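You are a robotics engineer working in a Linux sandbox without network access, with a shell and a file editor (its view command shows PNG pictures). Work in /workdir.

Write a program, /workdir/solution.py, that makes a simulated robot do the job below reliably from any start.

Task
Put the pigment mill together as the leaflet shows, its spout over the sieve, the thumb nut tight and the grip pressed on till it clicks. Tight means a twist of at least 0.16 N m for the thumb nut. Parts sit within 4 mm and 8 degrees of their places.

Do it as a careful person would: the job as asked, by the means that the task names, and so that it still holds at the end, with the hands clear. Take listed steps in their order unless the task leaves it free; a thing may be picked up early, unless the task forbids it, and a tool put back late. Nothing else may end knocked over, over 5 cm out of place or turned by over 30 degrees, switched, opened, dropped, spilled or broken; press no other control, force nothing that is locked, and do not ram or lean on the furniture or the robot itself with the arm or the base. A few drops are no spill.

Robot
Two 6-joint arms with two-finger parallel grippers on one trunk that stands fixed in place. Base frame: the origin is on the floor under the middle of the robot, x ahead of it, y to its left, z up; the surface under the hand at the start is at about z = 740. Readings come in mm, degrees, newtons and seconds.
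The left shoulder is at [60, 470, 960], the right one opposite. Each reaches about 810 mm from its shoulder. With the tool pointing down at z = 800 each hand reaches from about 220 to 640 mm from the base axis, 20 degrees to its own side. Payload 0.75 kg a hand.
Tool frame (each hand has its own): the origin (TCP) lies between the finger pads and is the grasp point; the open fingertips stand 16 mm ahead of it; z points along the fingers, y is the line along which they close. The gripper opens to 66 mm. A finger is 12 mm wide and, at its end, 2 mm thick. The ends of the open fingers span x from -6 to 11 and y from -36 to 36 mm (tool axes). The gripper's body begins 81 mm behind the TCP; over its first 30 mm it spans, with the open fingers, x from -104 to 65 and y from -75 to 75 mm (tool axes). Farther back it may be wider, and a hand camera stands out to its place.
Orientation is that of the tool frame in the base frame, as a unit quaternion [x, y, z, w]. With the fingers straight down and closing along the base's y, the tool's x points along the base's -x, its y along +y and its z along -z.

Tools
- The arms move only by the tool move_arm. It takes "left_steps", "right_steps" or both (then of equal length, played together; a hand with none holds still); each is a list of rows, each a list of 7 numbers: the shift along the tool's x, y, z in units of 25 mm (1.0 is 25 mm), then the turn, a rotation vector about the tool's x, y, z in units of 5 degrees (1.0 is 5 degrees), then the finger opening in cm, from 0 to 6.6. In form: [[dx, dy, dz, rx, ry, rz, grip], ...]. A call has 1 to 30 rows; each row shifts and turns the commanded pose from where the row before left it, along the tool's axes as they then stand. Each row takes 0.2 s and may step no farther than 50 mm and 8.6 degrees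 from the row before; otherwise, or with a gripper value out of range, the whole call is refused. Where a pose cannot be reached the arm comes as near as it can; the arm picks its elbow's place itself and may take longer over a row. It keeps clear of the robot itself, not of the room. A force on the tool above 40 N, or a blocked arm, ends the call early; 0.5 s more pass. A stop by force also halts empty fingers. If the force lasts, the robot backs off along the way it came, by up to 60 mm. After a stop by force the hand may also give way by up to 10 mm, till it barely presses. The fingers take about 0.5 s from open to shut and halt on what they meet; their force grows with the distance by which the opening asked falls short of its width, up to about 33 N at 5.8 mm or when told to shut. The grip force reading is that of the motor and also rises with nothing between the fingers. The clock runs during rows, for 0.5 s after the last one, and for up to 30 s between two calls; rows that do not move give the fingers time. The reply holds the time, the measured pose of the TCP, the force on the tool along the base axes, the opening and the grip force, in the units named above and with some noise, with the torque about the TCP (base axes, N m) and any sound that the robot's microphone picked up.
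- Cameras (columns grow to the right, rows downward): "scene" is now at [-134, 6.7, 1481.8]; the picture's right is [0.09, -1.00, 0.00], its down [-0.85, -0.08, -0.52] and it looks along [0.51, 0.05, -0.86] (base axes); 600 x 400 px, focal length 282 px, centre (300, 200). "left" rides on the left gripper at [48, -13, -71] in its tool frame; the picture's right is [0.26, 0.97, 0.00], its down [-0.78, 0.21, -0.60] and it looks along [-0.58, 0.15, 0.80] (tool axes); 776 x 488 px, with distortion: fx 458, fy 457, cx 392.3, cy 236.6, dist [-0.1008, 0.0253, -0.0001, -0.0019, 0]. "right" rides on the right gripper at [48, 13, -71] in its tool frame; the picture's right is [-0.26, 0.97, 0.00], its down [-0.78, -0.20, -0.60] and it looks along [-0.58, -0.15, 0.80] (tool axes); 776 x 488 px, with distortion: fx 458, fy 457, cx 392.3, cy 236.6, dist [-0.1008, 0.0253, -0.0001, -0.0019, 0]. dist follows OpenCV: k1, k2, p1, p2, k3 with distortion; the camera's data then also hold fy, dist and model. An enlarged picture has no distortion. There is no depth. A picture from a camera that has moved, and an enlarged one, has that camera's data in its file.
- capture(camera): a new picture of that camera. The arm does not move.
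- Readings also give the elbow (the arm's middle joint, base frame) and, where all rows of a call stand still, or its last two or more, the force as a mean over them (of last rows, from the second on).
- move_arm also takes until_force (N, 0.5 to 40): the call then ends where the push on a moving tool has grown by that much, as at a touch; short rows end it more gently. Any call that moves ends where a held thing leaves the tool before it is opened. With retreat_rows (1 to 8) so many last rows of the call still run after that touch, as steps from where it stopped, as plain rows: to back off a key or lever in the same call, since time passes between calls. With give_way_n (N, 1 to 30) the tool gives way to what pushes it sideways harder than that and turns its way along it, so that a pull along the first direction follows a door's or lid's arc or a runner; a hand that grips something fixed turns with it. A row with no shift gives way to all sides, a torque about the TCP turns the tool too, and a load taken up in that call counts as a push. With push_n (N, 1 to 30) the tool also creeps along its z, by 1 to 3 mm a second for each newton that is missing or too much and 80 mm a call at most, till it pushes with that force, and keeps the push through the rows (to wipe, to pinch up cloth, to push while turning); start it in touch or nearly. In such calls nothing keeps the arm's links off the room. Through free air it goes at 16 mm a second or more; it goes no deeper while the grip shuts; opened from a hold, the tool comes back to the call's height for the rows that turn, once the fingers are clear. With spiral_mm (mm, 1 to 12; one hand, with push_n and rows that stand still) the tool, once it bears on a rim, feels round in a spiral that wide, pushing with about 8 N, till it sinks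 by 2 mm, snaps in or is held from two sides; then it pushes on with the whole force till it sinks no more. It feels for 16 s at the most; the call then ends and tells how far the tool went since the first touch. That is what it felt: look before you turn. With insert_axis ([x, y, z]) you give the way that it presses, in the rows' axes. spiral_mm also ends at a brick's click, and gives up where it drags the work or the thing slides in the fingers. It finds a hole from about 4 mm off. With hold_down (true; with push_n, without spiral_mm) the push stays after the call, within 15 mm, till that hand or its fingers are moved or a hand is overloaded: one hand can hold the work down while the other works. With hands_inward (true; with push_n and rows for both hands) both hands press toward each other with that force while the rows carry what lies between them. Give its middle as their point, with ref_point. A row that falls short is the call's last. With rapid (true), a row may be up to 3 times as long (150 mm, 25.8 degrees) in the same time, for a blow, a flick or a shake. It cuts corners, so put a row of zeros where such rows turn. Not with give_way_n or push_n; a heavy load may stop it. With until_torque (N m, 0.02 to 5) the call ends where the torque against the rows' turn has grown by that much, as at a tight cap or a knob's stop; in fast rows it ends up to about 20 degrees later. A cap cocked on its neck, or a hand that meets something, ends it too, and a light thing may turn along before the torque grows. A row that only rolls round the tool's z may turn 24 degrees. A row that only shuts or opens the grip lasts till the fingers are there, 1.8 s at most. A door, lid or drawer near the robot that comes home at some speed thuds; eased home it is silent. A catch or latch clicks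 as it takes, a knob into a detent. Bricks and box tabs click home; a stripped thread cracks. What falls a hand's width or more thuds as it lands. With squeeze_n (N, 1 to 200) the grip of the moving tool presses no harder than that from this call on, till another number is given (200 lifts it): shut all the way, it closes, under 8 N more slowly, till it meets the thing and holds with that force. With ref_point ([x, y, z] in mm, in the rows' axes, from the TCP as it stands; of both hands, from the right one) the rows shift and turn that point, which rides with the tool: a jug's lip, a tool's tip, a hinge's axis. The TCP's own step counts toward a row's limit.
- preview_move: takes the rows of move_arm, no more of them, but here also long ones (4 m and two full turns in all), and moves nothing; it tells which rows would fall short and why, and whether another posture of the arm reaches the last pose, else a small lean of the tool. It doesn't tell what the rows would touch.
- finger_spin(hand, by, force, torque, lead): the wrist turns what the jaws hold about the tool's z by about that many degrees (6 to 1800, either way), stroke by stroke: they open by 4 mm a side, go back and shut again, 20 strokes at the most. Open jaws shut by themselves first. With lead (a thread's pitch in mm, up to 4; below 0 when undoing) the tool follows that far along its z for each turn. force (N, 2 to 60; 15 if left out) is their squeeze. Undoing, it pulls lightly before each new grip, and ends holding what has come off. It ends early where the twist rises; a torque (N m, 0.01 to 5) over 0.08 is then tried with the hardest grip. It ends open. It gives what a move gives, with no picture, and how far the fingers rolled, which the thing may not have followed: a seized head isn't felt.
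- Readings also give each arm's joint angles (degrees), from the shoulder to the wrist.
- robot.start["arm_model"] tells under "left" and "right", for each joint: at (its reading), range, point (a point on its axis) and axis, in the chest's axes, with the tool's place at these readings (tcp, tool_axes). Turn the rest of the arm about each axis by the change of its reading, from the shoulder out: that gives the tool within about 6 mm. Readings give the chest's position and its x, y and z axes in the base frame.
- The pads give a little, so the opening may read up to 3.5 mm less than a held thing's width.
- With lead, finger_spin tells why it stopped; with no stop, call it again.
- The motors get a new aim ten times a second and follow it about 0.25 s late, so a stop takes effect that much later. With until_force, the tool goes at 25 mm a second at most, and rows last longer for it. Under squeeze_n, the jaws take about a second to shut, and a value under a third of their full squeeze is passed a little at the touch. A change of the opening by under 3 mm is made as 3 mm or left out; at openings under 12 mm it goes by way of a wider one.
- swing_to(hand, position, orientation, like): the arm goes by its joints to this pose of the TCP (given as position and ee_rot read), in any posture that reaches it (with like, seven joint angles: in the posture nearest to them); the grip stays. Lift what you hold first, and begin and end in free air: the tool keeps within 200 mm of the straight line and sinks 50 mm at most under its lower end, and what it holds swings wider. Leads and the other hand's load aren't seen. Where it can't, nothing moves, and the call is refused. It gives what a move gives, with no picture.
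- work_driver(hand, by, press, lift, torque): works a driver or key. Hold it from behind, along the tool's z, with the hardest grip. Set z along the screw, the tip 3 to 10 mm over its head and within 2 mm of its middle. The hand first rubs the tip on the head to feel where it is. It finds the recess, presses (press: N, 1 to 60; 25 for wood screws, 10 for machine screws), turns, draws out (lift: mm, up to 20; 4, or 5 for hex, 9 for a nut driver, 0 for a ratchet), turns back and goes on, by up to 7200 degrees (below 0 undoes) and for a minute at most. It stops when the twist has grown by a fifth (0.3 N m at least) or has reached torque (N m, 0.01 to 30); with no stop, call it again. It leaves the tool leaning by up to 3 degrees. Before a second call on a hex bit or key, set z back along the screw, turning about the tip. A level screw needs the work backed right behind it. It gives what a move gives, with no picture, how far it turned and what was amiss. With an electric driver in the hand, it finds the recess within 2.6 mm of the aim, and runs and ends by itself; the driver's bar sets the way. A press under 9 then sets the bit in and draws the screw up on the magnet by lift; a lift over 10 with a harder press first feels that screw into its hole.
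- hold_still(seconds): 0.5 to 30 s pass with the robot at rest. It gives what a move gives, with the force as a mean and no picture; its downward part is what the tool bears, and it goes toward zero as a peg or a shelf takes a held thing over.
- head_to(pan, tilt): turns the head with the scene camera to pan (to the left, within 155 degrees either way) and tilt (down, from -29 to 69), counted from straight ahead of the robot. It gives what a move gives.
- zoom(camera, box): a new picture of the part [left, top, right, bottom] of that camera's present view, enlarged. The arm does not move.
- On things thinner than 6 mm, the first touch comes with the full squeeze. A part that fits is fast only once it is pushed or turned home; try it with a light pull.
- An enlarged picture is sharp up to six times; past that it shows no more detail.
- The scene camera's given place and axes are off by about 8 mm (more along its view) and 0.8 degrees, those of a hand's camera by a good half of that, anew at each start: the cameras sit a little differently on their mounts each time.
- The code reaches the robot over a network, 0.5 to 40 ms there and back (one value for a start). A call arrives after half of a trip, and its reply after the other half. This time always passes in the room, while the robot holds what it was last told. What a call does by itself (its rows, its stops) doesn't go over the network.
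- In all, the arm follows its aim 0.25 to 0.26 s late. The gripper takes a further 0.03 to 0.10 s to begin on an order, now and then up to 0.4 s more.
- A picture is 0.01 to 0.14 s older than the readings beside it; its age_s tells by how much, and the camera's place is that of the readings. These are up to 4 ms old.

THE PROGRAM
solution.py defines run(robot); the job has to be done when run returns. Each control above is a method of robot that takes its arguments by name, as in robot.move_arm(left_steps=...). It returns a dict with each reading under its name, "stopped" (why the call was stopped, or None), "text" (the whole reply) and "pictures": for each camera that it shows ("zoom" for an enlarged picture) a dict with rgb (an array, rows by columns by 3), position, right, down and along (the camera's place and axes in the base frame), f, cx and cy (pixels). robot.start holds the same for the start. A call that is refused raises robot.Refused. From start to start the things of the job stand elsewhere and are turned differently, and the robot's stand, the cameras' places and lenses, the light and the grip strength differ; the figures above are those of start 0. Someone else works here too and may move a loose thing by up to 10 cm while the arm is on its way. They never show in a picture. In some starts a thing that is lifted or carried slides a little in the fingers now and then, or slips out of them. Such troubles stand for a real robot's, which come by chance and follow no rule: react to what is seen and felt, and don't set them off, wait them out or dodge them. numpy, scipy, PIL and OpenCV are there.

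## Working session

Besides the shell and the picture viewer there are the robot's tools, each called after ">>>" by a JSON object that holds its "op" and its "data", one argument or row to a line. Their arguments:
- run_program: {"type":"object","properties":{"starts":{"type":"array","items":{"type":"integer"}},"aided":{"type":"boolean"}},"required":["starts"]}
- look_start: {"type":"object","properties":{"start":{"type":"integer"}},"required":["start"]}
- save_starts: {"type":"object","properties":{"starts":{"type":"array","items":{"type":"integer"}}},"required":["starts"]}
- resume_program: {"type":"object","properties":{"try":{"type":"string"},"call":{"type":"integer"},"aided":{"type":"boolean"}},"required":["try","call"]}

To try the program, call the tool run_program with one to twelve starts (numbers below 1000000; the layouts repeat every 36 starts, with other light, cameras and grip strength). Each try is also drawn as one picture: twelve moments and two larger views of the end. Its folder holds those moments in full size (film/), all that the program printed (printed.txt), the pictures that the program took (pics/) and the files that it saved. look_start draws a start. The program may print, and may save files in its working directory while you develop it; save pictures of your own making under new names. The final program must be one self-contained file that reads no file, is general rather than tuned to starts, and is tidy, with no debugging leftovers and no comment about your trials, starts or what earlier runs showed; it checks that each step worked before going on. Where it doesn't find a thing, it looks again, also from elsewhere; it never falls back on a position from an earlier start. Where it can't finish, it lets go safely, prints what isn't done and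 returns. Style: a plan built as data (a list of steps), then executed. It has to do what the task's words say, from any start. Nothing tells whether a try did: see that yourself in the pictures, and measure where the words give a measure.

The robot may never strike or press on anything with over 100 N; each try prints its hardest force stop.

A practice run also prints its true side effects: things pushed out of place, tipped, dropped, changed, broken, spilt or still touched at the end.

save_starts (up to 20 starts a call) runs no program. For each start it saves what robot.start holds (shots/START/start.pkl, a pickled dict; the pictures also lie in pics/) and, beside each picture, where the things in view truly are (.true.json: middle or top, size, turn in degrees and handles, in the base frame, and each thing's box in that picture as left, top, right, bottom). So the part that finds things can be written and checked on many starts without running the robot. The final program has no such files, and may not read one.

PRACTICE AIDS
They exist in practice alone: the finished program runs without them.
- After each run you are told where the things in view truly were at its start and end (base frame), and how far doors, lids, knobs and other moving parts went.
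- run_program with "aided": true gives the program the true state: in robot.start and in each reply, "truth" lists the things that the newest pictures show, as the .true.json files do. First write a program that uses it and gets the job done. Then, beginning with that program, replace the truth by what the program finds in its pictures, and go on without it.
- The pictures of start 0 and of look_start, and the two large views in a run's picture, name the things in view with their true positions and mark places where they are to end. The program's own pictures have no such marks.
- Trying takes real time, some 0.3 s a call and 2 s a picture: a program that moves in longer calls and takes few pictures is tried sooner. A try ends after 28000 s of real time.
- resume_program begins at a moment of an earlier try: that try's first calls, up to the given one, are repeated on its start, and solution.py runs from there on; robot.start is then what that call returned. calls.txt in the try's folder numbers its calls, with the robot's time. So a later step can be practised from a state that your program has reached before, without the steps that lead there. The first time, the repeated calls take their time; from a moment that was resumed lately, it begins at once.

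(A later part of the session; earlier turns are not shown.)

```bash
cd /workdir && cat src/a_geometry.py src/b_vision.py
```

```text
import itertools
import re
from collections import namedtuple

import cv2
import numpy as np
from scipy.ndimage import maximum_filter, median_filter
from scipy.optimize import least_squares
from scipy.sparse.csgraph import dijkstra
from scipy.spatial import ConvexHull
from scipy.spatial.transform import Rotation

# ----------------------------------------------------------------------------
# Poses: 4 x 4 matrices, lengths in mm, angles in degrees
# ----------------------------------------------------------------------------

UP = np.array([0.0, 0.0, 1.0])
norm = np.linalg.norm
inv = np.linalg.inv


def unit(v):
    return np.asarray(v, float) / max(norm(v), 1e-12)


def wrap(angle, period=360.0):
    return (angle + period / 2) % period - period / 2


def pose(p=(0, 0, 0), R=None):
    T = np.eye(4)
    T[:3, 3] = p
    if R is not None:
        T[:3, :3] = R
    return T


def shift(x=0.0, y=0.0, z=0.0):
    return pose((x, y, z))


def turn(vector):
    """Pure rotation by a rotation vector."""
    return pose(R=cv2.Rodrigues(np.radians(np.asarray(vector, float)))[0])


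def rx(angle):
    return turn((angle, 0, 0))


def ry(angle):
    return turn((0, angle, 0))


def rz(angle):
    return turn((0, 0, angle))


def rotvec(R):
    return Rotation.from_matrix(R[:3, :3]).as_rotvec(degrees=True)


def apply(T, points):
    return np.asarray(points, float) @ T[:3, :3].T + T[:3, 3]


def nudge(T, step):
    """T shifted by step[:3] and turned about its own origin by step[3:], in outer axes."""
    return pose(T[:3, 3] + step[:3], turn(step[3:])[:3, :3] @ T[:3, :3])


def gap(A, B):
    """The step that nudges A into B."""
    return np.r_[B[:3, 3] - A[:3, 3], rotvec(B[:3, :3] @ A[:3, :3].T)]


def lifted(T, height):
    return shift(z=height) @ T


def heading(v):
    return np.degrees(np.arctan2(v[1], v[0]))


def angle_between(a, b):
    return np.degrees(np.arccos(np.clip(unit(a) @ unit(b), -1, 1)))


def lean(T):
    return angle_between(T[:3, 2], UP)


def turn_onto(a, b):
    """The smallest rotation that takes direction a to direction b."""
    return turn(unit(np.cross(a, b)) * angle_between(a, b))


def twist(T):
    """A pose's turn about its z axis, once that is set upright."""
    return heading((turn_onto(T[:3, 2], UP) @ T)[:3, 0])


def polygon(radius, sides, phase=0.0):
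    a = np.radians(phase) + np.arange(sides) * 2 * np.pi / sides
    return radius * np.c_[np.cos(a), np.sin(a)]


def rectangle(x0, x1, y0, y1):
    return np.array([[x0, y0], [x1, y0], [x1, y1], [x0, y1]], float)


def square(side):
    return rectangle(-side / 2, side / 2, -side / 2, side / 2)


def at_height(outline, z):
    return np.c_[outline, np.full(len(outline), float(z))]


def half_spaces(points):
    planes = ConvexHull(points).equations
    return planes[np.unique(planes.round(4) + 0.0, axis=0, return_index=True)[1]]


class Shape:
    """A rigid thing: its visible edges and the convex pieces (less a hollow) that make it up."""

    SPACING = 0.6

    def __init__(self):
        self.points = np.zeros((0, 3))
        self.tangents = np.zeros((0, 3))
        self.weights = np.zeros(0)
        self.cones = []
        self.solids = []
        self.corners = np.zeros((0, 3))
        self.skin = np.zeros((0, 3))

    def _add(self, points, tangents, weight):
        self.points = np.vstack([self.points, points])
        self.tangents = np.vstack([self.tangents, tangents])
        self.weights = np.r_[self.weights, np.full(len(points), float(weight))]
        return self

    def line(self, a, b, weight=1.0):
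        a, b = np.array(a, float), np.array(b, float)
        n = max(1, round(norm(b - a) / self.SPACING))
        t = (np.arange(n)[:, None] + 0.5) / n
        return self._add(a + t * (b - a), np.tile(unit(b - a), (n, 1)), weight)

    def loop(self, corners, weight=1.0):
        for a, b in zip(corners, np.roll(corners, -1, axis=0)):
            self.line(a, b, weight)
        return self

    def circle(self, radius, z, centre=(0, 0), weight=1.0):
        ring = polygon(1.0, max(12, round(2 * np.pi * radius / self.SPACING)))
        return self._add(at_height(ring * radius + centre, z), at_height(ring[:, ::-1] * (-1, 1), 0), weight)

    def solid(self, corners, hollow=None):
        """A convex piece between two outlines with the same number of corners."""
        corners = np.asarray(corners, float)
        self.skin = np.vstack([self.skin, *np.linspace(*np.split(corners, 2), 5)])
        middle = (corners.min(0) + corners.max(0)) / 2
        self.solids.append((half_spaces(corners), None if hollow is None else half_spaces(hollow),
                            middle, norm(corners - middle, axis=1).max()))
        self.corners = np.vstack([self.corners, corners])
        return self

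    def block(self, outline, z0, z1, hollow=None):
        return self.solid(np.vstack([at_height(outline, z0), at_height(outline, z1)]), hollow)

    def prism(self, outline, z0, z1, top=1.0, foot=1.0, sides=1.0, hollow=None):
        """An upright prism; top, foot and sides weigh its edges."""
        if top:
            self.loop(at_height(outline, z1), top)
        if foot:
            self.loop(at_height(outline, z0), foot)
        for corner in outline if sides else ():
            self.line((*corner, z0), (*corner, z1), sides)
        return self.block(outline, z0, z1, hollow)

    def lathe(self, profile, rims, centre=(0, 0), hollow=None, weight=1.0):
        """A turned piece from (radius, z) pairs going up; rims weighs the circle at each pair."""
        for (radius, z), rim in zip(profile, rims):
            if rim:
                self.circle(radius, z, centre, rim)
        for (r0, z0), (r1, z1) in zip(profile, profile[1:]):
            if z1 > z0:
                if weight:
                    self.cones.append((np.array(centre, float), r0, z0, r1, z1, weight))
                self.solid(np.vstack([at_height(polygon(r0, 20) + centre, z0),
                                      at_height(polygon(r1, 20) + centre, z1)]), hollow)
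        return self

    def edges(self, eye):
        """Edge points, tangents and weights for an eye given in the shape's own frame."""
        points, tangents, weights = [self.points], [self.tangents], [self.weights]
        for centre, r0, z0, r1, z1, weight in self.cones:
            out = eye[:2] - centre
            cosine = (r0 + (r1 - r0) / (z1 - z0) * (eye[2] - z0)) / max(norm(out), 1e-6)
            if abs(cosine) >= 1:
                continue
            n = max(1, round((z1 - z0) / self.SPACING))
            t = (np.arange(n)[:, None] + 0.5) / n
            for side in (-1, 1):
                a = np.arctan2(out[1], out[0]) + side * np.arccos(cosine)
                d = np.array([np.cos(a), np.sin(a)])
                low, high = np.r_[centre + r0 * d, z0], np.r_[centre + r1 * d, z1]
                points.append(low + t * (high - low))
                tangents.append(np.tile(unit(high - low), (n, 1)))
                weights.append(np.full(n, weight))
        return np.vstack(points), np.vstack(tangents), np.concatenate(weights)

    def hides(self, eye, points, slack=0.35):
        """Which sight lines from the eye to the points pass through the shape (own frame)."""
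        rays = points - eye
        length = norm(rays, axis=1)
        rays = rays / length[:, None]
        hidden = np.zeros(len(points), bool)

        def span(planes, d, grow):
            height = planes[:, :3] @ eye + planes[:, 3] - grow
            rate = d @ planes[:, :3].T
            rate[np.abs(rate) < 1e-9] = 1e-9
            t = -height / rate
            return np.where(rate < 0, t, -np.inf).max(1), np.where(rate > 0, t, np.inf).min(1)

        for planes, hollow, middle, radius in self.solids:
            along = rays @ (middle - eye)
            near = np.flatnonzero(~hidden & (norm(middle - eye) ** 2 - along ** 2 < radius ** 2))
            if len(near):
                enter, leave = span(planes, rays[near], -slack)
                leave = np.minimum(leave, length[near])
                hit = (leave > enter) & (enter > 0)
                if hollow is not None:
                    first, last = span(hollow, rays[near], abs(slack))
                    hit &= (first > enter) | (last < leave)
                hidden[near] = hit
        return hidden

    def clearance(self, points):
        """A lower bound of each point's distance from the shape, below zero inside (own frame)."""
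        least = np.full(len(points), np.inf)
        for planes, hollow, _, _ in self.solids:
            distance = (points @ planes[:, :3].T + planes[:, 3]).max(1)
            if hollow is not None:
                distance = np.maximum(distance, -(points @ hollow[:, :3].T + hollow[:, 3]).max(1))
            least = np.minimum(least, distance)
        return least


def bore(outline, z0, z1):
    return np.vstack([at_height(outline, z0), at_height(outline, z1)])


# ----------------------------------------------------------------------------
# Seeing: shapes are fitted to the edges in pictures
# ----------------------------------------------------------------------------


class Frame:
    """A pose relative to a parent frame, with the shape that stands there."""

    def __init__(self, T, parent=None, shape=None):
        self.T, self.parent, self.shape = T.copy(), parent, shape

    @property
    def world(self):
        return self.T if self.parent is None else self.parent.world @ self.T

    def chain(self):
        return [self] + ([] if self.parent is None else self.parent.chain())


class View:
    """A picture, with the frame of the camera that took it."""

    BINS = 8
    TONE_MIX = np.float32([[0.33, 0.34, 0.33], [1.3, -1.3, 0], [0.6, 0.6, -1.2]])

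    def __init__(self, picture, frame):
        self.frame = frame
        self.rgb = np.asarray(picture["rgb"])[..., :3]
        self.size = np.array(self.rgb.shape[1::-1])
        self.f = np.array([picture["f"], picture.get("fy", picture["f"])], float)
        self.centre = np.array([picture["cx"], picture["cy"]], float) - 0.5
        self.dist = np.array(picture["dist"], float) if picture.get("dist") is not None else np.zeros(5)
        self.tones = cv2.transform(np.log(cv2.GaussianBlur(np.float32(self.rgb) + 25, (0, 0), 0.7)), self.TONE_MIX)
        self.maps = {}

    def pixels(self, points):
        """Pixel places of points in the world; far outside for those behind the camera."""
        p = apply(inv(self.frame.world), points)
        x, y = np.moveaxis(p[..., :2] / np.maximum(p[..., 2:], 1e-3), -1, 0)
        k1, k2, p1, p2, _ = self.dist
        r2 = np.minimum(x * x + y * y, 1.5)
        gain = 1 + k1 * r2 + k2 * r2 * r2
        return np.stack([x * gain + 2 * p1 * x * y + p2 * (r2 + 2 * x * x),
                         y * gain + p1 * (r2 + 2 * y * y) + 2 * p2 * x * y], -1) * self.f + self.centre

    def ray(self, pixel):
        camera = np.array([[self.f[0], 0, self.centre[0]], [0, self.f[1], self.centre[1]], [0, 0, 1]])
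        xy = cv2.undistortPoints(np.array(pixel, float).reshape(1, 1, 2), camera, self.dist).ravel()
        return unit(self.frame.world[:3, :3] @ np.r_[xy, 1])

    def inside(self, pixels, border=3):
        return ((pixels > border) & (pixels < self.size - 1 - border)).all(-1)

    def sample(self, image, pixels):
        flat = np.float32(pixels).reshape(len(pixels), -1, 2)
        values = cv2.remap(image, flat, None, cv2.INTER_LINEAR, borderMode=cv2.BORDER_REPLICATE)
        return values.reshape(pixels.shape[:-1] + image.shape[2:])

    def edge_maps(self, step):
        """Edge strength (0 to 1) in each direction, at one value for every step pixels."""
        if step not in self.maps:
            xx, yy, xy = np.zeros((3, *self.tones.shape[:2]), np.float32)
            for channel in range(3):
                tone = cv2.GaussianBlur(self.tones[..., channel], (0, 0), 0.6 if step <= 2 else 1.0)
                gx, gy = (cv2.Sobel(tone, cv2.CV_32F, *d, ksize=3, scale=1 / 8) for d in ((1, 0), (0, 1)))
                for total, a, b in ((xx, gx, gx), (yy, gy, gy), (xy, gx, gy)):
                    total += a * b
            floor = (0.022 if step <= 2 else 0.017) ** 2
            maps = []
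            for a in np.arange(self.BINS, dtype=np.float32) * np.pi / self.BINS:
                across = xx * np.cos(a) ** 2 + yy * np.sin(a) ** 2 + xy * np.sin(2 * a)
                strength = np.maximum(4 * across - 3 * (xx + yy), 0) / (xx + yy + floor)
                if step > 2:
                    strength = cv2.dilate(strength, np.ones((3, 3), np.uint8) if step <= 4 else np.ones((5, 5), np.uint8))
                strength = cv2.GaussianBlur(strength, (0, 0), 0.4 * step)
                maps.append(np.ascontiguousarray(strength[::step, ::step]))
            self.maps[step] = maps
        return self.maps[step]


def visible_from(eye, points, things, own=None):
    """Which points no thing hides; things other than own may ask for a margin."""
    clear = np.ones(len(points), bool)
    for thing in things:
        back = inv(thing.world)
        slack = 0.35 if thing is own else getattr(thing.shape, "slack", 0.35)
        clear[clear] = ~thing.shape.hides(apply(back, eye), apply(back, points[clear]), slack)
    return clear


def outline(view, body, others=(), spacing=5.0, most=400, border=3):
    """The body's visible edge samples: own points, pixels, normals in the picture, weights (shared where edges coincide)."""
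    T = body.world
    own, tangents, weights = body.shape.edges(apply(inv(T), view.frame.world[:3, 3]))
    points = apply(T, own)
    pixels = view.pixels(points)
    run = view.pixels(points + tangents @ T[:3, :3].T * Shape.SPACING) - pixels
    length = norm(run, axis=1) * view.inside(pixels, border)
    spacing = max(spacing, length.sum() / (1.5 * most))
    walked = np.floor(np.cumsum(length) / spacing)
    keep = np.flatnonzero(np.diff(walked, prepend=0) > 0)
    keep = keep[visible_from(view.frame.world[:3, 3], points[keep], [body] + [o for o in others if o is not body], body)]
    tangents, apart = run[keep] / length[keep, None], pixels[keep] - pixels[keep, None]
    along, across = np.einsum("ijk,ik->ij", apart, tangents), np.einsum("ijk,ik->ij", apart, tangents[:, ::-1] * (1, -1))
    crowd = (np.maximum(1 - np.abs(along) / spacing, 0) * (np.abs(across) < 1.5)).sum(1)
    return own[keep], pixels[keep], tangents[:, ::-1] * (1, -1), weights[keep] / crowd


def edge_peaks(view, pixels, normals, reach):
    """Along each normal: the offsets and the strengths (0 to 1) of the edges found."""
    offsets = np.arange(-reach - 2, reach + 2.1, 0.5)
    sideways = normals[:, ::-1] * (1, -1)
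    grid = (pixels[:, None, None] + normals[:, None, None] * offsets[:, None, None]
            + sideways[:, None, None] * np.array([-2.0, -0.7, 0.7, 2.0])[:, None])
    tones = view.sample(view.tones, grid)
    profile = tones.mean(2)
    slope = norm(profile[:, 3:] - profile[:, :-3], axis=2) / 1.5
    skew = norm(tones[:, :, 3] - tones[:, :, 0], axis=2)[:, 2:-3] / 4
    left, middle, right = slope[:, :-2], slope[:, 1:-1], slope[:, 2:]
    peak = (middle > left) & (middle >= right)
    between = 0.25 * (left - right) / np.minimum(left - 2 * middle + right, -1e-9)
    strength = peak * middle ** 2 / (middle ** 2 + 0.022 ** 2 + 5 * skew ** 2)
    best = np.argsort(-strength, axis=1)[:, :max(2, min(6, int(reach)))]
    places = offsets[2:-3] + 0.25 + np.clip(between, -0.25, 0.25)
    return np.take_along_axis(places, best, 1), np.take_along_axis(strength, best, 1)


def fit(pairs, spreads, things=(), reaches=(8, 4, 2), spacing=5.0, most=400):
    """Adjusts frames so that each (view, body) pair's edges match the picture.

    spreads tells for each frame how far it may be off: (mm, degrees), or six values.
    Returns each pair's share of matched edges and its count of samples."""
    loose, expected, size = list(spreads), [frame.T for frame in spreads], 6 * len(spreads)
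    stiffness = np.concatenate([np.repeat(s, 6 // len(s)) for s in spreads.values()] + [[]]) ** -2.0
    scores = []
    for reach in reaches:
        terms = []
        for view, body in pairs:
            own, pixels, normals, weights = outline(view, body, things, spacing, most)
            if len(own) < 4:
                terms.append(None)
                continue
            points = apply(body.world, own)
            slope = np.stack([((view.pixels(points + 0.01 * d) - pixels) * normals).sum(1) for d in np.eye(3)], 1) * 100
            J = np.zeros((len(own), size))
            for i, frame in enumerate(loose):
                sign = (frame in body.chain()) - (frame in view.frame.chain())
                axes = np.eye(3) if frame.parent is None else frame.parent.world[:3, :3]
                lever = np.radians(np.cross(points - frame.world[:3, 3], slope))
                J[:, 6 * i:6 * i + 6] = sign * np.c_[slope @ axes, lever @ axes]
            terms.append((J, weights, *edge_peaks(view, pixels, normals, reach)))
        drift = np.concatenate([gap(T, frame.T) for T, frame in zip(expected, loose)] + [[]])
        step = np.zeros(size)
        for width in np.geomspace(0.6 * reach, max(0.2 * reach, 0.55), 7):
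            H, g, scores = np.diag(stiffness), -stiffness * drift, []
            for term in terms:
                if term is None:
                    scores.append((0.0, 0))
                    continue
                J, weights, places, strength = term
                miss = places - (J @ step)[:, None]
                pull = strength ** 2 * np.exp(-0.5 * (miss / width) ** 2)
                trust = weights[:, None] * pull / (pull.sum(1, keepdims=True) + 0.15) / (1.0 + width ** 2)
                H = H + J.T @ (J * trust.sum(1)[:, None])
                g = g + J.T @ (trust * places).sum(1)
                match = (strength * np.exp(-0.5 * (miss / 1.0) ** 2)).max(1)
                scores.append((float(match @ weights / weights.sum()), len(J)))
            step = np.linalg.solve(H, g)
        for i, frame in enumerate(loose):
            frame.T = nudge(frame.T, step[6 * i:6 * i + 6])
    return scores


def normal_bins(normals):
    return np.round(np.arctan2(normals[:, 1], normals[:, 0]) / np.pi * View.BINS).astype(int) % View.BINS


def scan(pairs, frame, things, reaches, count):
    """The shifts of a frame, within these reaches along the three axes, at which the pairs' edges match best."""
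    steps = np.stack(np.meshgrid(*(np.arange(-reach, reach + 0.1, 0.8) for reach in reaches), indexing="ij"), -1)
    scores = -3 * ((steps / reaches) ** 2).sum(-1)
    for view, body in pairs:
        sign = (frame in body.chain()) - (frame in view.frame.chain())
        if sign:
            own, _, normals, weights = outline(view, body, things, 10, 60)
            maps = np.pad(np.array(view.edge_maps(4)), ((0, 0), (0, 1), (0, 1)))
            cells = np.round(view.pixels(apply(body.world, own) + sign * steps[..., None, :]) / 4)
            x, y = np.moveaxis(np.clip(cells, -1, np.array(maps.shape[:0:-1]) - 1).astype(int), -1, 0)
            scores += maps[normal_bins(normals), y, x] @ weights
    peaks = scores >= maximum_filter(scores, 3)
    return steps[peaks][np.argsort(-scores[peaks])[:count]]


def slide(view, pixels, normals, weights, reach, step):
    """Slides an outline over the picture: the edge scores for all shifts within reach pixels."""
    maps, n = view.edge_maps(step), int(np.ceil(reach / step))
    height, width = maps[0].shape
    total = np.zeros((2 * n + 1, 2 * n + 1), np.float32)
    for (x, y), b, w in zip((np.round(pixels / step).astype(int) - n).tolist(), normal_bins(normals).tolist(), weights.tolist()):
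        x0, y0, x1, y1 = max(x, 0), max(y, 0), min(x + 2 * n + 1, width), min(y + 2 * n + 1, height)
        if x1 > x0 and y1 > y0:
            total[y0 - y:y1 - y, x0 - x:x1 - x] += w * maps[b][y0:y1, x0:x1]
    return total / max(weights.sum(), 1e-6)


def best_shifts(scores, step, count):
    """The highest local peaks of slide's result, as (score, shift in pixels)."""
    rows, columns = np.nonzero(scores >= cv2.dilate(scores, np.ones((5, 5), np.uint8)))
    order = np.argsort(-scores[rows, columns])[:count]
    return [(float(scores[rows[i], columns[i]]), (np.array([columns[i], rows[i]]) - len(scores) // 2) * step)
            for i in order]


def matches(view, body, things, reach, step=4, count=1):
    """Where a body's outline fits best within reach pixels: (score, its middle pixel, shift) for each place."""
    _, pixels, normals, weights = outline(view, body, things, most=250, border=-reach / 2)
    if len(pixels) < 12:
        return []
    scores = slide(view, pixels, normals, weights, reach, step)
    return [(score, pixels.mean(0), offset) for score, offset in best_shifts(scores, step, count)]


def swing_camera(view, frame, middle, offset):
    """Turns a frame about the camera so that what was expected at a pixel lies at its offset place."""
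    eye = pose(view.frame.world[:3, 3])
    frame.T = eye @ turn_onto(view.ray(middle + offset), view.ray(middle)) @ inv(eye) @ frame.T


def level_point(view, pixel, height):
    """The point at this height that a pixel shows."""
    eye, ray = view.frame.world[:3, 3], view.ray(pixel)
    return eye + ray * (height - eye[2]) / min(ray[2], -0.05)


def camera_pose(picture):
    R = np.c_[picture["right"], picture["down"], picture["along"]]
    return pose(picture["position"], Rotation.from_matrix(R).as_matrix())
```

```bash
cd /workdir && cat src/c_shapes.py
```

```text
# ----------------------------------------------------------------------------
# The mill, its surroundings and the gripper. The stand's frame has its origin
# on the spindle at the board's top, and x toward the ring.
# ----------------------------------------------------------------------------

TABLE_HEIGHT = 740.0
BOARD_THICKNESS = 12.0
BOARD = rectangle(-365, 435, -180, 120)
TABLE_FRONT = -245.0
RING = (88.3, 0.0)
PIN = (-78.6, 0.0)
SPINDLE_TOP = 167.0
PIN_TOP = 36.0
THREAD_START = 8.4
PITCH = 1.25
WIDE_OPEN = 66.0
CRANK_RESTS = ((241, 256, 38, 92, 0, 10), (339, 354, 38, 92, 0, 10))

# Brightness, redness and yellowness, as against the board. Shiny parts mirror other colours, too.
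TABLE_TONE = (0.03, 0.165, 0.295)
TONES = {"cup": (0.05, -0.08, -0.14), "sieve": (-0.1, 0.11, 0.47), "pan": (-0.33, 0.43, 0.39),
         "bed stone": (-0.05, -0.08, -0.17), "runner stone": (-0.3, 0.46, 0.14), "crank": (-0.75, -0.08, -0.2),
         "collar": (-0.18, 0.15, 0.54), "thumb nut": (0.0, -0.08, -0.19), "grip": (-0.08, 0.225, 0.345)}
SHINE = {"sieve": 0.45, "thumb nut": 0.2}


def box(x0, x1, y0, y1, z0, z1):
    return bore(rectangle(x0, x1, y0, y1), z0, z1)


def stand_shape():
    s = Shape().prism(rectangle(-54.6, 134.7, -54.5, 54.5), 0, 10.4, top=0.4, foot=0.4, sides=0)
    s.lathe([(31.1, 11.8), (31.1, 17.2)], [1, 1], RING, bore(polygon(26.05, 20) + RING, 0, 30))
    s.circle(26.05, 17.2, RING).circle(26.05, 11.8, RING)
    s.lathe([(34, 11.8), (19.25, 23), (19.25, 65.8), (32, 65.8), (32, 69.8)], [0.5, 1, 0, 1, 1])
    s.prism(square(16), 69.8, 97).loop(at_height(square(12), 100), 0.5)
    s.solid(np.vstack([at_height(square(16), 97), at_height(square(12), 100)]))
    return s.lathe([(3.68, 100), (3.68, 164.7), (2.6, SPINDLE_TOP)], [0, 0, 2], weight=2.5)


def bracket_shape():
    s = Shape()
    for (x, dx), dy in itertools.product(((-56.3, -1), (136.6, 1)), (-1, 1)):
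        angle = (x, 56.25 * dy) + np.array([(10.1, 10.1), (-25, 10.1), (-25, 0), (0, 0), (0, -25), (10.1, -25)]) * (dx, dy)
        s.loop(at_height(angle, 6)).loop(at_height(angle, 0), 0.5)
        s.block(angle[[0, 1, 2, 3]], 0, 6).block(angle[[0, 3, 4, 5]], 0, 6)
    return s


def board_shape():
    return Shape().prism(BOARD, -BOARD_THICKNESS, 0, foot=0.5, sides=0)


def leaflet_shape(half_width=212.0):
    """The leaning leaflet with the room behind it, from the middle of its lower edge."""
    sheet = np.array([(-half_width, 0, 1), (half_width, 0, 1), (half_width, 150, 265), (-half_width, 150, 265)])
    return Shape().loop(sheet).solid(np.vstack([sheet, sheet * (1, 0, 1) + (0, 195, 0)]))


def keep_out_shape():
    """The crank's rests, and room left to the clutter beside the board."""
    s = Shape().solid(box(*CRANK_RESTS[0])).solid(box(*CRANK_RESTS[1]))
    return s.solid(np.vstack([at_height(rectangle(-900, -435, -190, 200), -12), at_height(rectangle(-900, -490, -130, 140), 130)]))


def ground(points):
    """The height of what bears things at these points, all in the board's frame."""
    x, y, height = points[..., 0], points[..., 1], np.full(points.shape[:-1], -BOARD_THICKNESS)
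    for x0, x1, y0, y1, _, top in ((*BOARD[:2, 0], *BOARD[1:3, 1], 0, 0), (-55, 135, -55, 55, 0, 11), *CRANK_RESTS):
        height[(x > x0 + 2) & (x < x1 - 2) & (y > y0 + 2) & (y < y1 - 2)] = top
    return height


def cup_shape():
    s = Shape().lathe([(25.25, 0), (25.25, 33.6)], [0.4, 1], hollow=bore(polygon(22, 20), 3.5, 60))
    return s.circle(22, 33.6).circle(22, 3.5, weight=0.2)


def sieve_shape():
    s = Shape().lathe([(20.6, 0), (20.6, 7.1), (26.1, 7.1), (26.1, 20.1)], [1, 0, 1, 1], hollow=bore(polygon(22.6, 20), 9.2, 60))
    return s.circle(22.6, 20.1).circle(22.6, 9.3, weight=0.7)


PAN_CORNERS = np.linspace(14, 346, 19)


def pan_shape():
    s = Shape()
    arc = np.c_[np.cos(np.radians(PAN_CORNERS)), np.sin(np.radians(PAN_CORNERS))]
    for corners, weight in ((at_height(arc * 52.5, 22.95), 1), (at_height(arc * 49.25, 22.95), 0.6), (at_height(arc * 49.25, 5.1), 0.6),
                            (at_height(polygon(51.7, 72), 0)[3:-2], 0.8)):
        for a, b in zip(corners, corners[1:]):
            s.line(a, b, weight)
    for side in (-1, 1):
        outer, inner = 14.5 * side, 11.6 * side
        for y, z in ((outer, 0), (outer, 19.65), (inner, 19.65), (inner, 5.1)):
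            s.line((52, y, z), (78.25, y, z), 1.6)
        s.line((78.25, outer, 0), (78.25, outer, 19.65)).line((78.25, inner, 5.1), (78.25, inner, 19.65))
    s.line((78.25, -14.5, 0), (78.25, 14.5, 0)).line((78.25, -11.6, 5.1), (78.25, 11.6, 5.1))
    s.solid(box(50, 78.25, -14.5, 14.5, 0, 19.65), box(0, 99, -11.6, 11.6, 5.1, 60))
    s.block(arc * 52.5, 0, 22.95, bore(arc * 49.25, 5.1, 60))
    return s.loop(at_height(square(17), 5.1), 1.5).loop(at_height(square(17), 0), 1.5)


def bed_stone_shape():
    s = Shape().lathe([(29.1, 0), (29.1, 30.7), (28.05, 31.3)], [1, 1, 0.6])
    return s.loop(at_height(square(16.65), 31.3), 2.5).loop(at_height(square(16.65), 0), 1.5)


def runner_shape():
    s = Shape().lathe([(29.0, 0), (29.0, 23.95)], [1, 1]).circle(4.4, 0)
    return s.prism(square(23.6), 23.95, 33.85, foot=0.5, sides=0.5).loop(at_height(square(10), 33.85))


def crank_shape():
    s = Shape().prism(square(37.95), 0, 11.7, hollow=bore(square(25.2), -9, 30))
    s.loop(at_height(square(25.2), 11.7)).loop(at_height(square(25.2), 0))
    s.prism(rectangle(-88.4, -18.95, -9, 9), 0, 11.2)
    s.solid(box(18.95, 26, -9, 9, 0, 11.2))
    s.lathe([(15.95, 0), (15.95, 14.2), (10, 17.5)], [1, 0.4, 0], (39.6, 0))
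    return s.lathe([(3.95, 11.2), (3.95, 33), (1.9, PIN_TOP)], [0, 0, 1], PIN, weight=2)


def collar_shape():
    return Shape().lathe([(17.12, 0), (17.12, 13.95)], [1, 1]).circle(4.4, 13.95).circle(4.4, 0)


def nut_shape():
    s = Shape().prism(polygon(16.3, 12), 5, 17.1, sides=0.15).circle(4.1, 17.1, weight=2.5).circle(4.1, 0, weight=2.5)
    return s.lathe([(9.3, 0), (9.3, 5)], [1, 0])


def grip_shape():
    return Shape().lathe([(11.1, 0), (11.15, 24), (13.6, 32.6), (13.55, 44.6), (7.85, 50.6)], [1, 0, 0, 0.4, 0.7]).circle(4.3, 0)


BLADE_TIP = at_height(rectangle(-2.8, 7.1, 0, 1.75), 16)
BLADE_ROOT = at_height(rectangle(-21.2, 17.1, 5.1, 24.5), -35)
FINGER_ROOT = (-28, 23, 5, 30, -70, -30)


def finger_shape(side):
    """The finger on this side of the tool's y, measured from its pad."""
    tip, root = BLADE_TIP * (1, side, 1), BLADE_ROOT * (1, side, 1)
    s = Shape().line(tip[1], tip[0]).line(tip[0], root[0]).line(tip[1], tip[2]).line(tip[2], 0.2 * tip[2] + 0.8 * root[2])
    s.solid(np.vstack([tip, root])).solid(box(*FINGER_ROOT) * (1, side, 1))
    s.slack = -0.6
    return s


def hand_boxes(side):
    """The rail, the motor, the camera and the bracket opposite it, in the tool's frame."""
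    return [(-26, 26, -76, 76, -100, -70), (-30, 30, -28, 28, -165, -100),
            (26, 68, 13 * side - 16, 13 * side + 16, -90, -60), (-112, -30, -30, 30, -150, -100)]


def skin(x0, x1, y0, y1, z0, z1, spacing=15):
    """Points spread over the faces of a box."""
    lines = [np.linspace(a, b, int(np.ceil((b - a) / spacing)) + 1) for a, b in ((x0, x1), (y0, y1), (z0, z1))]
    points = np.stack(np.meshgrid(*lines), -1).reshape(-1, 3)
    return points[((points == points.min(0)) | (points == points.max(0))).any(1)]


def gripper_feelers(side, opening):
    """Points on the gripper, each with the room that it wants around it."""
    tip, root = (np.vstack([quad, (quad + np.roll(quad, 1, 0))[1::2] / 2]) for quad in (BLADE_TIP, BLADE_ROOT))
    finger = [np.c_[tip + t * (root - tip), np.full(6, 0.3 + 2.5 * t)] for t in (0, 0.12, 0.25, 0.45, 0.7, 1)]
    finger = np.vstack(finger + [np.insert(skin(*FINGER_ROOT, spacing=18), 3, 4, 1)]) + (0, opening / 2, 0, 0)
    hand = np.insert(np.vstack([skin(*b) for b in hand_boxes(side)]), 3, 8, 1)
    return np.vstack([finger, finger * (1, -1, 1, 1), hand])


def tool_turn(azimuth, tilt):
    """The tool pointing down, then tilted toward the azimuth with its camera underneath."""
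    return rz(azimuth) @ ry(-tilt) @ ry(180)


def grasp_at(point, azimuth, tilt, pad):
    """The tool's pose with a point between its pads, pad mm beyond the tool's origin."""
    return shift(*point) @ tool_turn(azimuth, tilt) @ shift(-1.5, 0, -pad)


class Part(Frame):
    """A part of the mill, with its place on the stand and the ways to hold it.

    seat: its foot in the stand's frame. base: the part that locates it there, if not the stand.
    symmetry: the turn after which it is the same, 0 if round. play: how far it can sit off its seat (mm, degrees).
    entry: how far above the seat it begins to fit closely; clear: where it is free of everything.
    holds: (point between the pads, tool azimuths, how far out on the fingers that point lies), the preferred first.
    width: between the pads."""

    def __init__(self, name, shape, mass, seat, base, symmetry, play, entry, clear, width, holds):
        super().__init__(np.eye(4), shape=shape)
        self.name, self.mass, self.seat, self.base = name, mass, shift(*seat), base
        self.symmetry, self.play, self.entry, self.clear = symmetry, play, entry, clear
        self.height = shape.corners[:, 2].max()
        self.radius = norm(shape.corners[:, :2], axis=1).max()
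        self.girth = shape.corners[:, 1].max()
        self.middle = np.array([0, 0, self.height / 2])
        self.width, self.opening = width, min(width + 16, WIDE_OPEN)
        self.hold, _, self.pad = holds[0]
        self.found = self.on_mill = self.seated = False
        self.missed_at, self.taken_from, self.moves_left = [], None, 3
        grasps, kinds, costs = [], [], []
        for i, (point, azimuths, pad) in enumerate(holds):
            for azimuth, tilt in itertools.product(azimuths, np.arange(-135, 136, 7.5)):
                grasps.append(grasp_at(point, azimuth, tilt, pad))
                kinds.append((i, tilt, azimuth % symmetry if symmetry else 0))
                costs.append(0.8 * (pad != self.pad or not np.isclose(norm(point), norm(self.hold))))
        self.grasps, self.grasp_costs = np.array(grasps), np.array(costs)
        self.kinds = np.unique(np.round(kinds, 3), axis=0, return_inverse=True)[1].ravel()

    @property
    def centre(self):
        return apply(self.world, self.middle)

    def nearest(self, target):
        """The target, turned about its axis as far toward the part's present turn as its symmetry allows."""
        yaw = twist(inv(target) @ self.world)
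        return target @ rz(round(yaw / self.symmetry) * self.symmetry if self.symmetry else yaw)


def mill_parts():
    facets = (PAN_CORNERS[2:-1] + PAN_CORNERS[1:-2]) / 2
    rim = [(apply(rz(a), (50.2, 0, 15)), (a - 90, a + 90), 9) for a in facets]

    def across(*places, azimuths=range(0, 360, 15)):
        return [((0, 0, z), azimuths, pad) for z, pad in places]

    def spindle(z):
        return SPINDLE_TOP - z

    parts = [
        Part("cup", cup_shape(), 0.04, (*RING, 11.8), None, 0, (0.5, 1), 5.4, 5.4, 50.5, across((22, 4), (25, 10))),
        Part("sieve", sieve_shape(), 0.04, (*RING, 38.5), "cup", 0, (1.0, 1), 7.1, 7.1, 52, across((15, 10.5), (16.5, 13), (11, 12))),
        Part("pan", pan_shape(), 0.15, (0, 0, 70.1), None, 360, (0.3, 2), 29.9, spindle(70.1), 3.3, rim),
        Part("bed stone", bed_stone_shape(), 0.22, (0, 0, 75.7), None, 90, (0.25, 1), 24.3, spindle(75.7), 58, across((21, 4), (23, 10))),
        Part("runner stone", runner_shape(), 0.2, (0, 0, 107), None, 90, (0.4, 3), spindle(107), spindle(107), 58, across((15, 7), (17, 11))),
        Part("crank", crank_shape(), 0.15, (0, 0, 131.1), "runner stone", 360, (0.7, 3), 9.8, spindle(131.1), 38,
             [((x, 0, 9.5), (0, 180), 12) for x in (0, -9, 9)]),
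        Part("collar", collar_shape(), 0.09, (0, 0, 143.1), None, 0, (0.35, 1), spindle(143.1), spindle(143.1), 34, across((9.5, 12), (11, 13.5))),
        Part("thumb nut", nut_shape(), 0.07, (0, 0, 157), None, 0, (0.2, 5), spindle(157), spindle(157), 31.5, across((11.5, 10.5), (13, 13))),
        Part("grip", grip_shape(), 0.02, (*PIN, 142.8), "crank", 0, (0.7, 1), PIN_TOP - 11.7, PIN_TOP - 11.7, 22.2,
             across((15, 9), (15, 12), azimuths=range(0, 360, 10))),
    ]
    return {part.name: part for part in parts}
```

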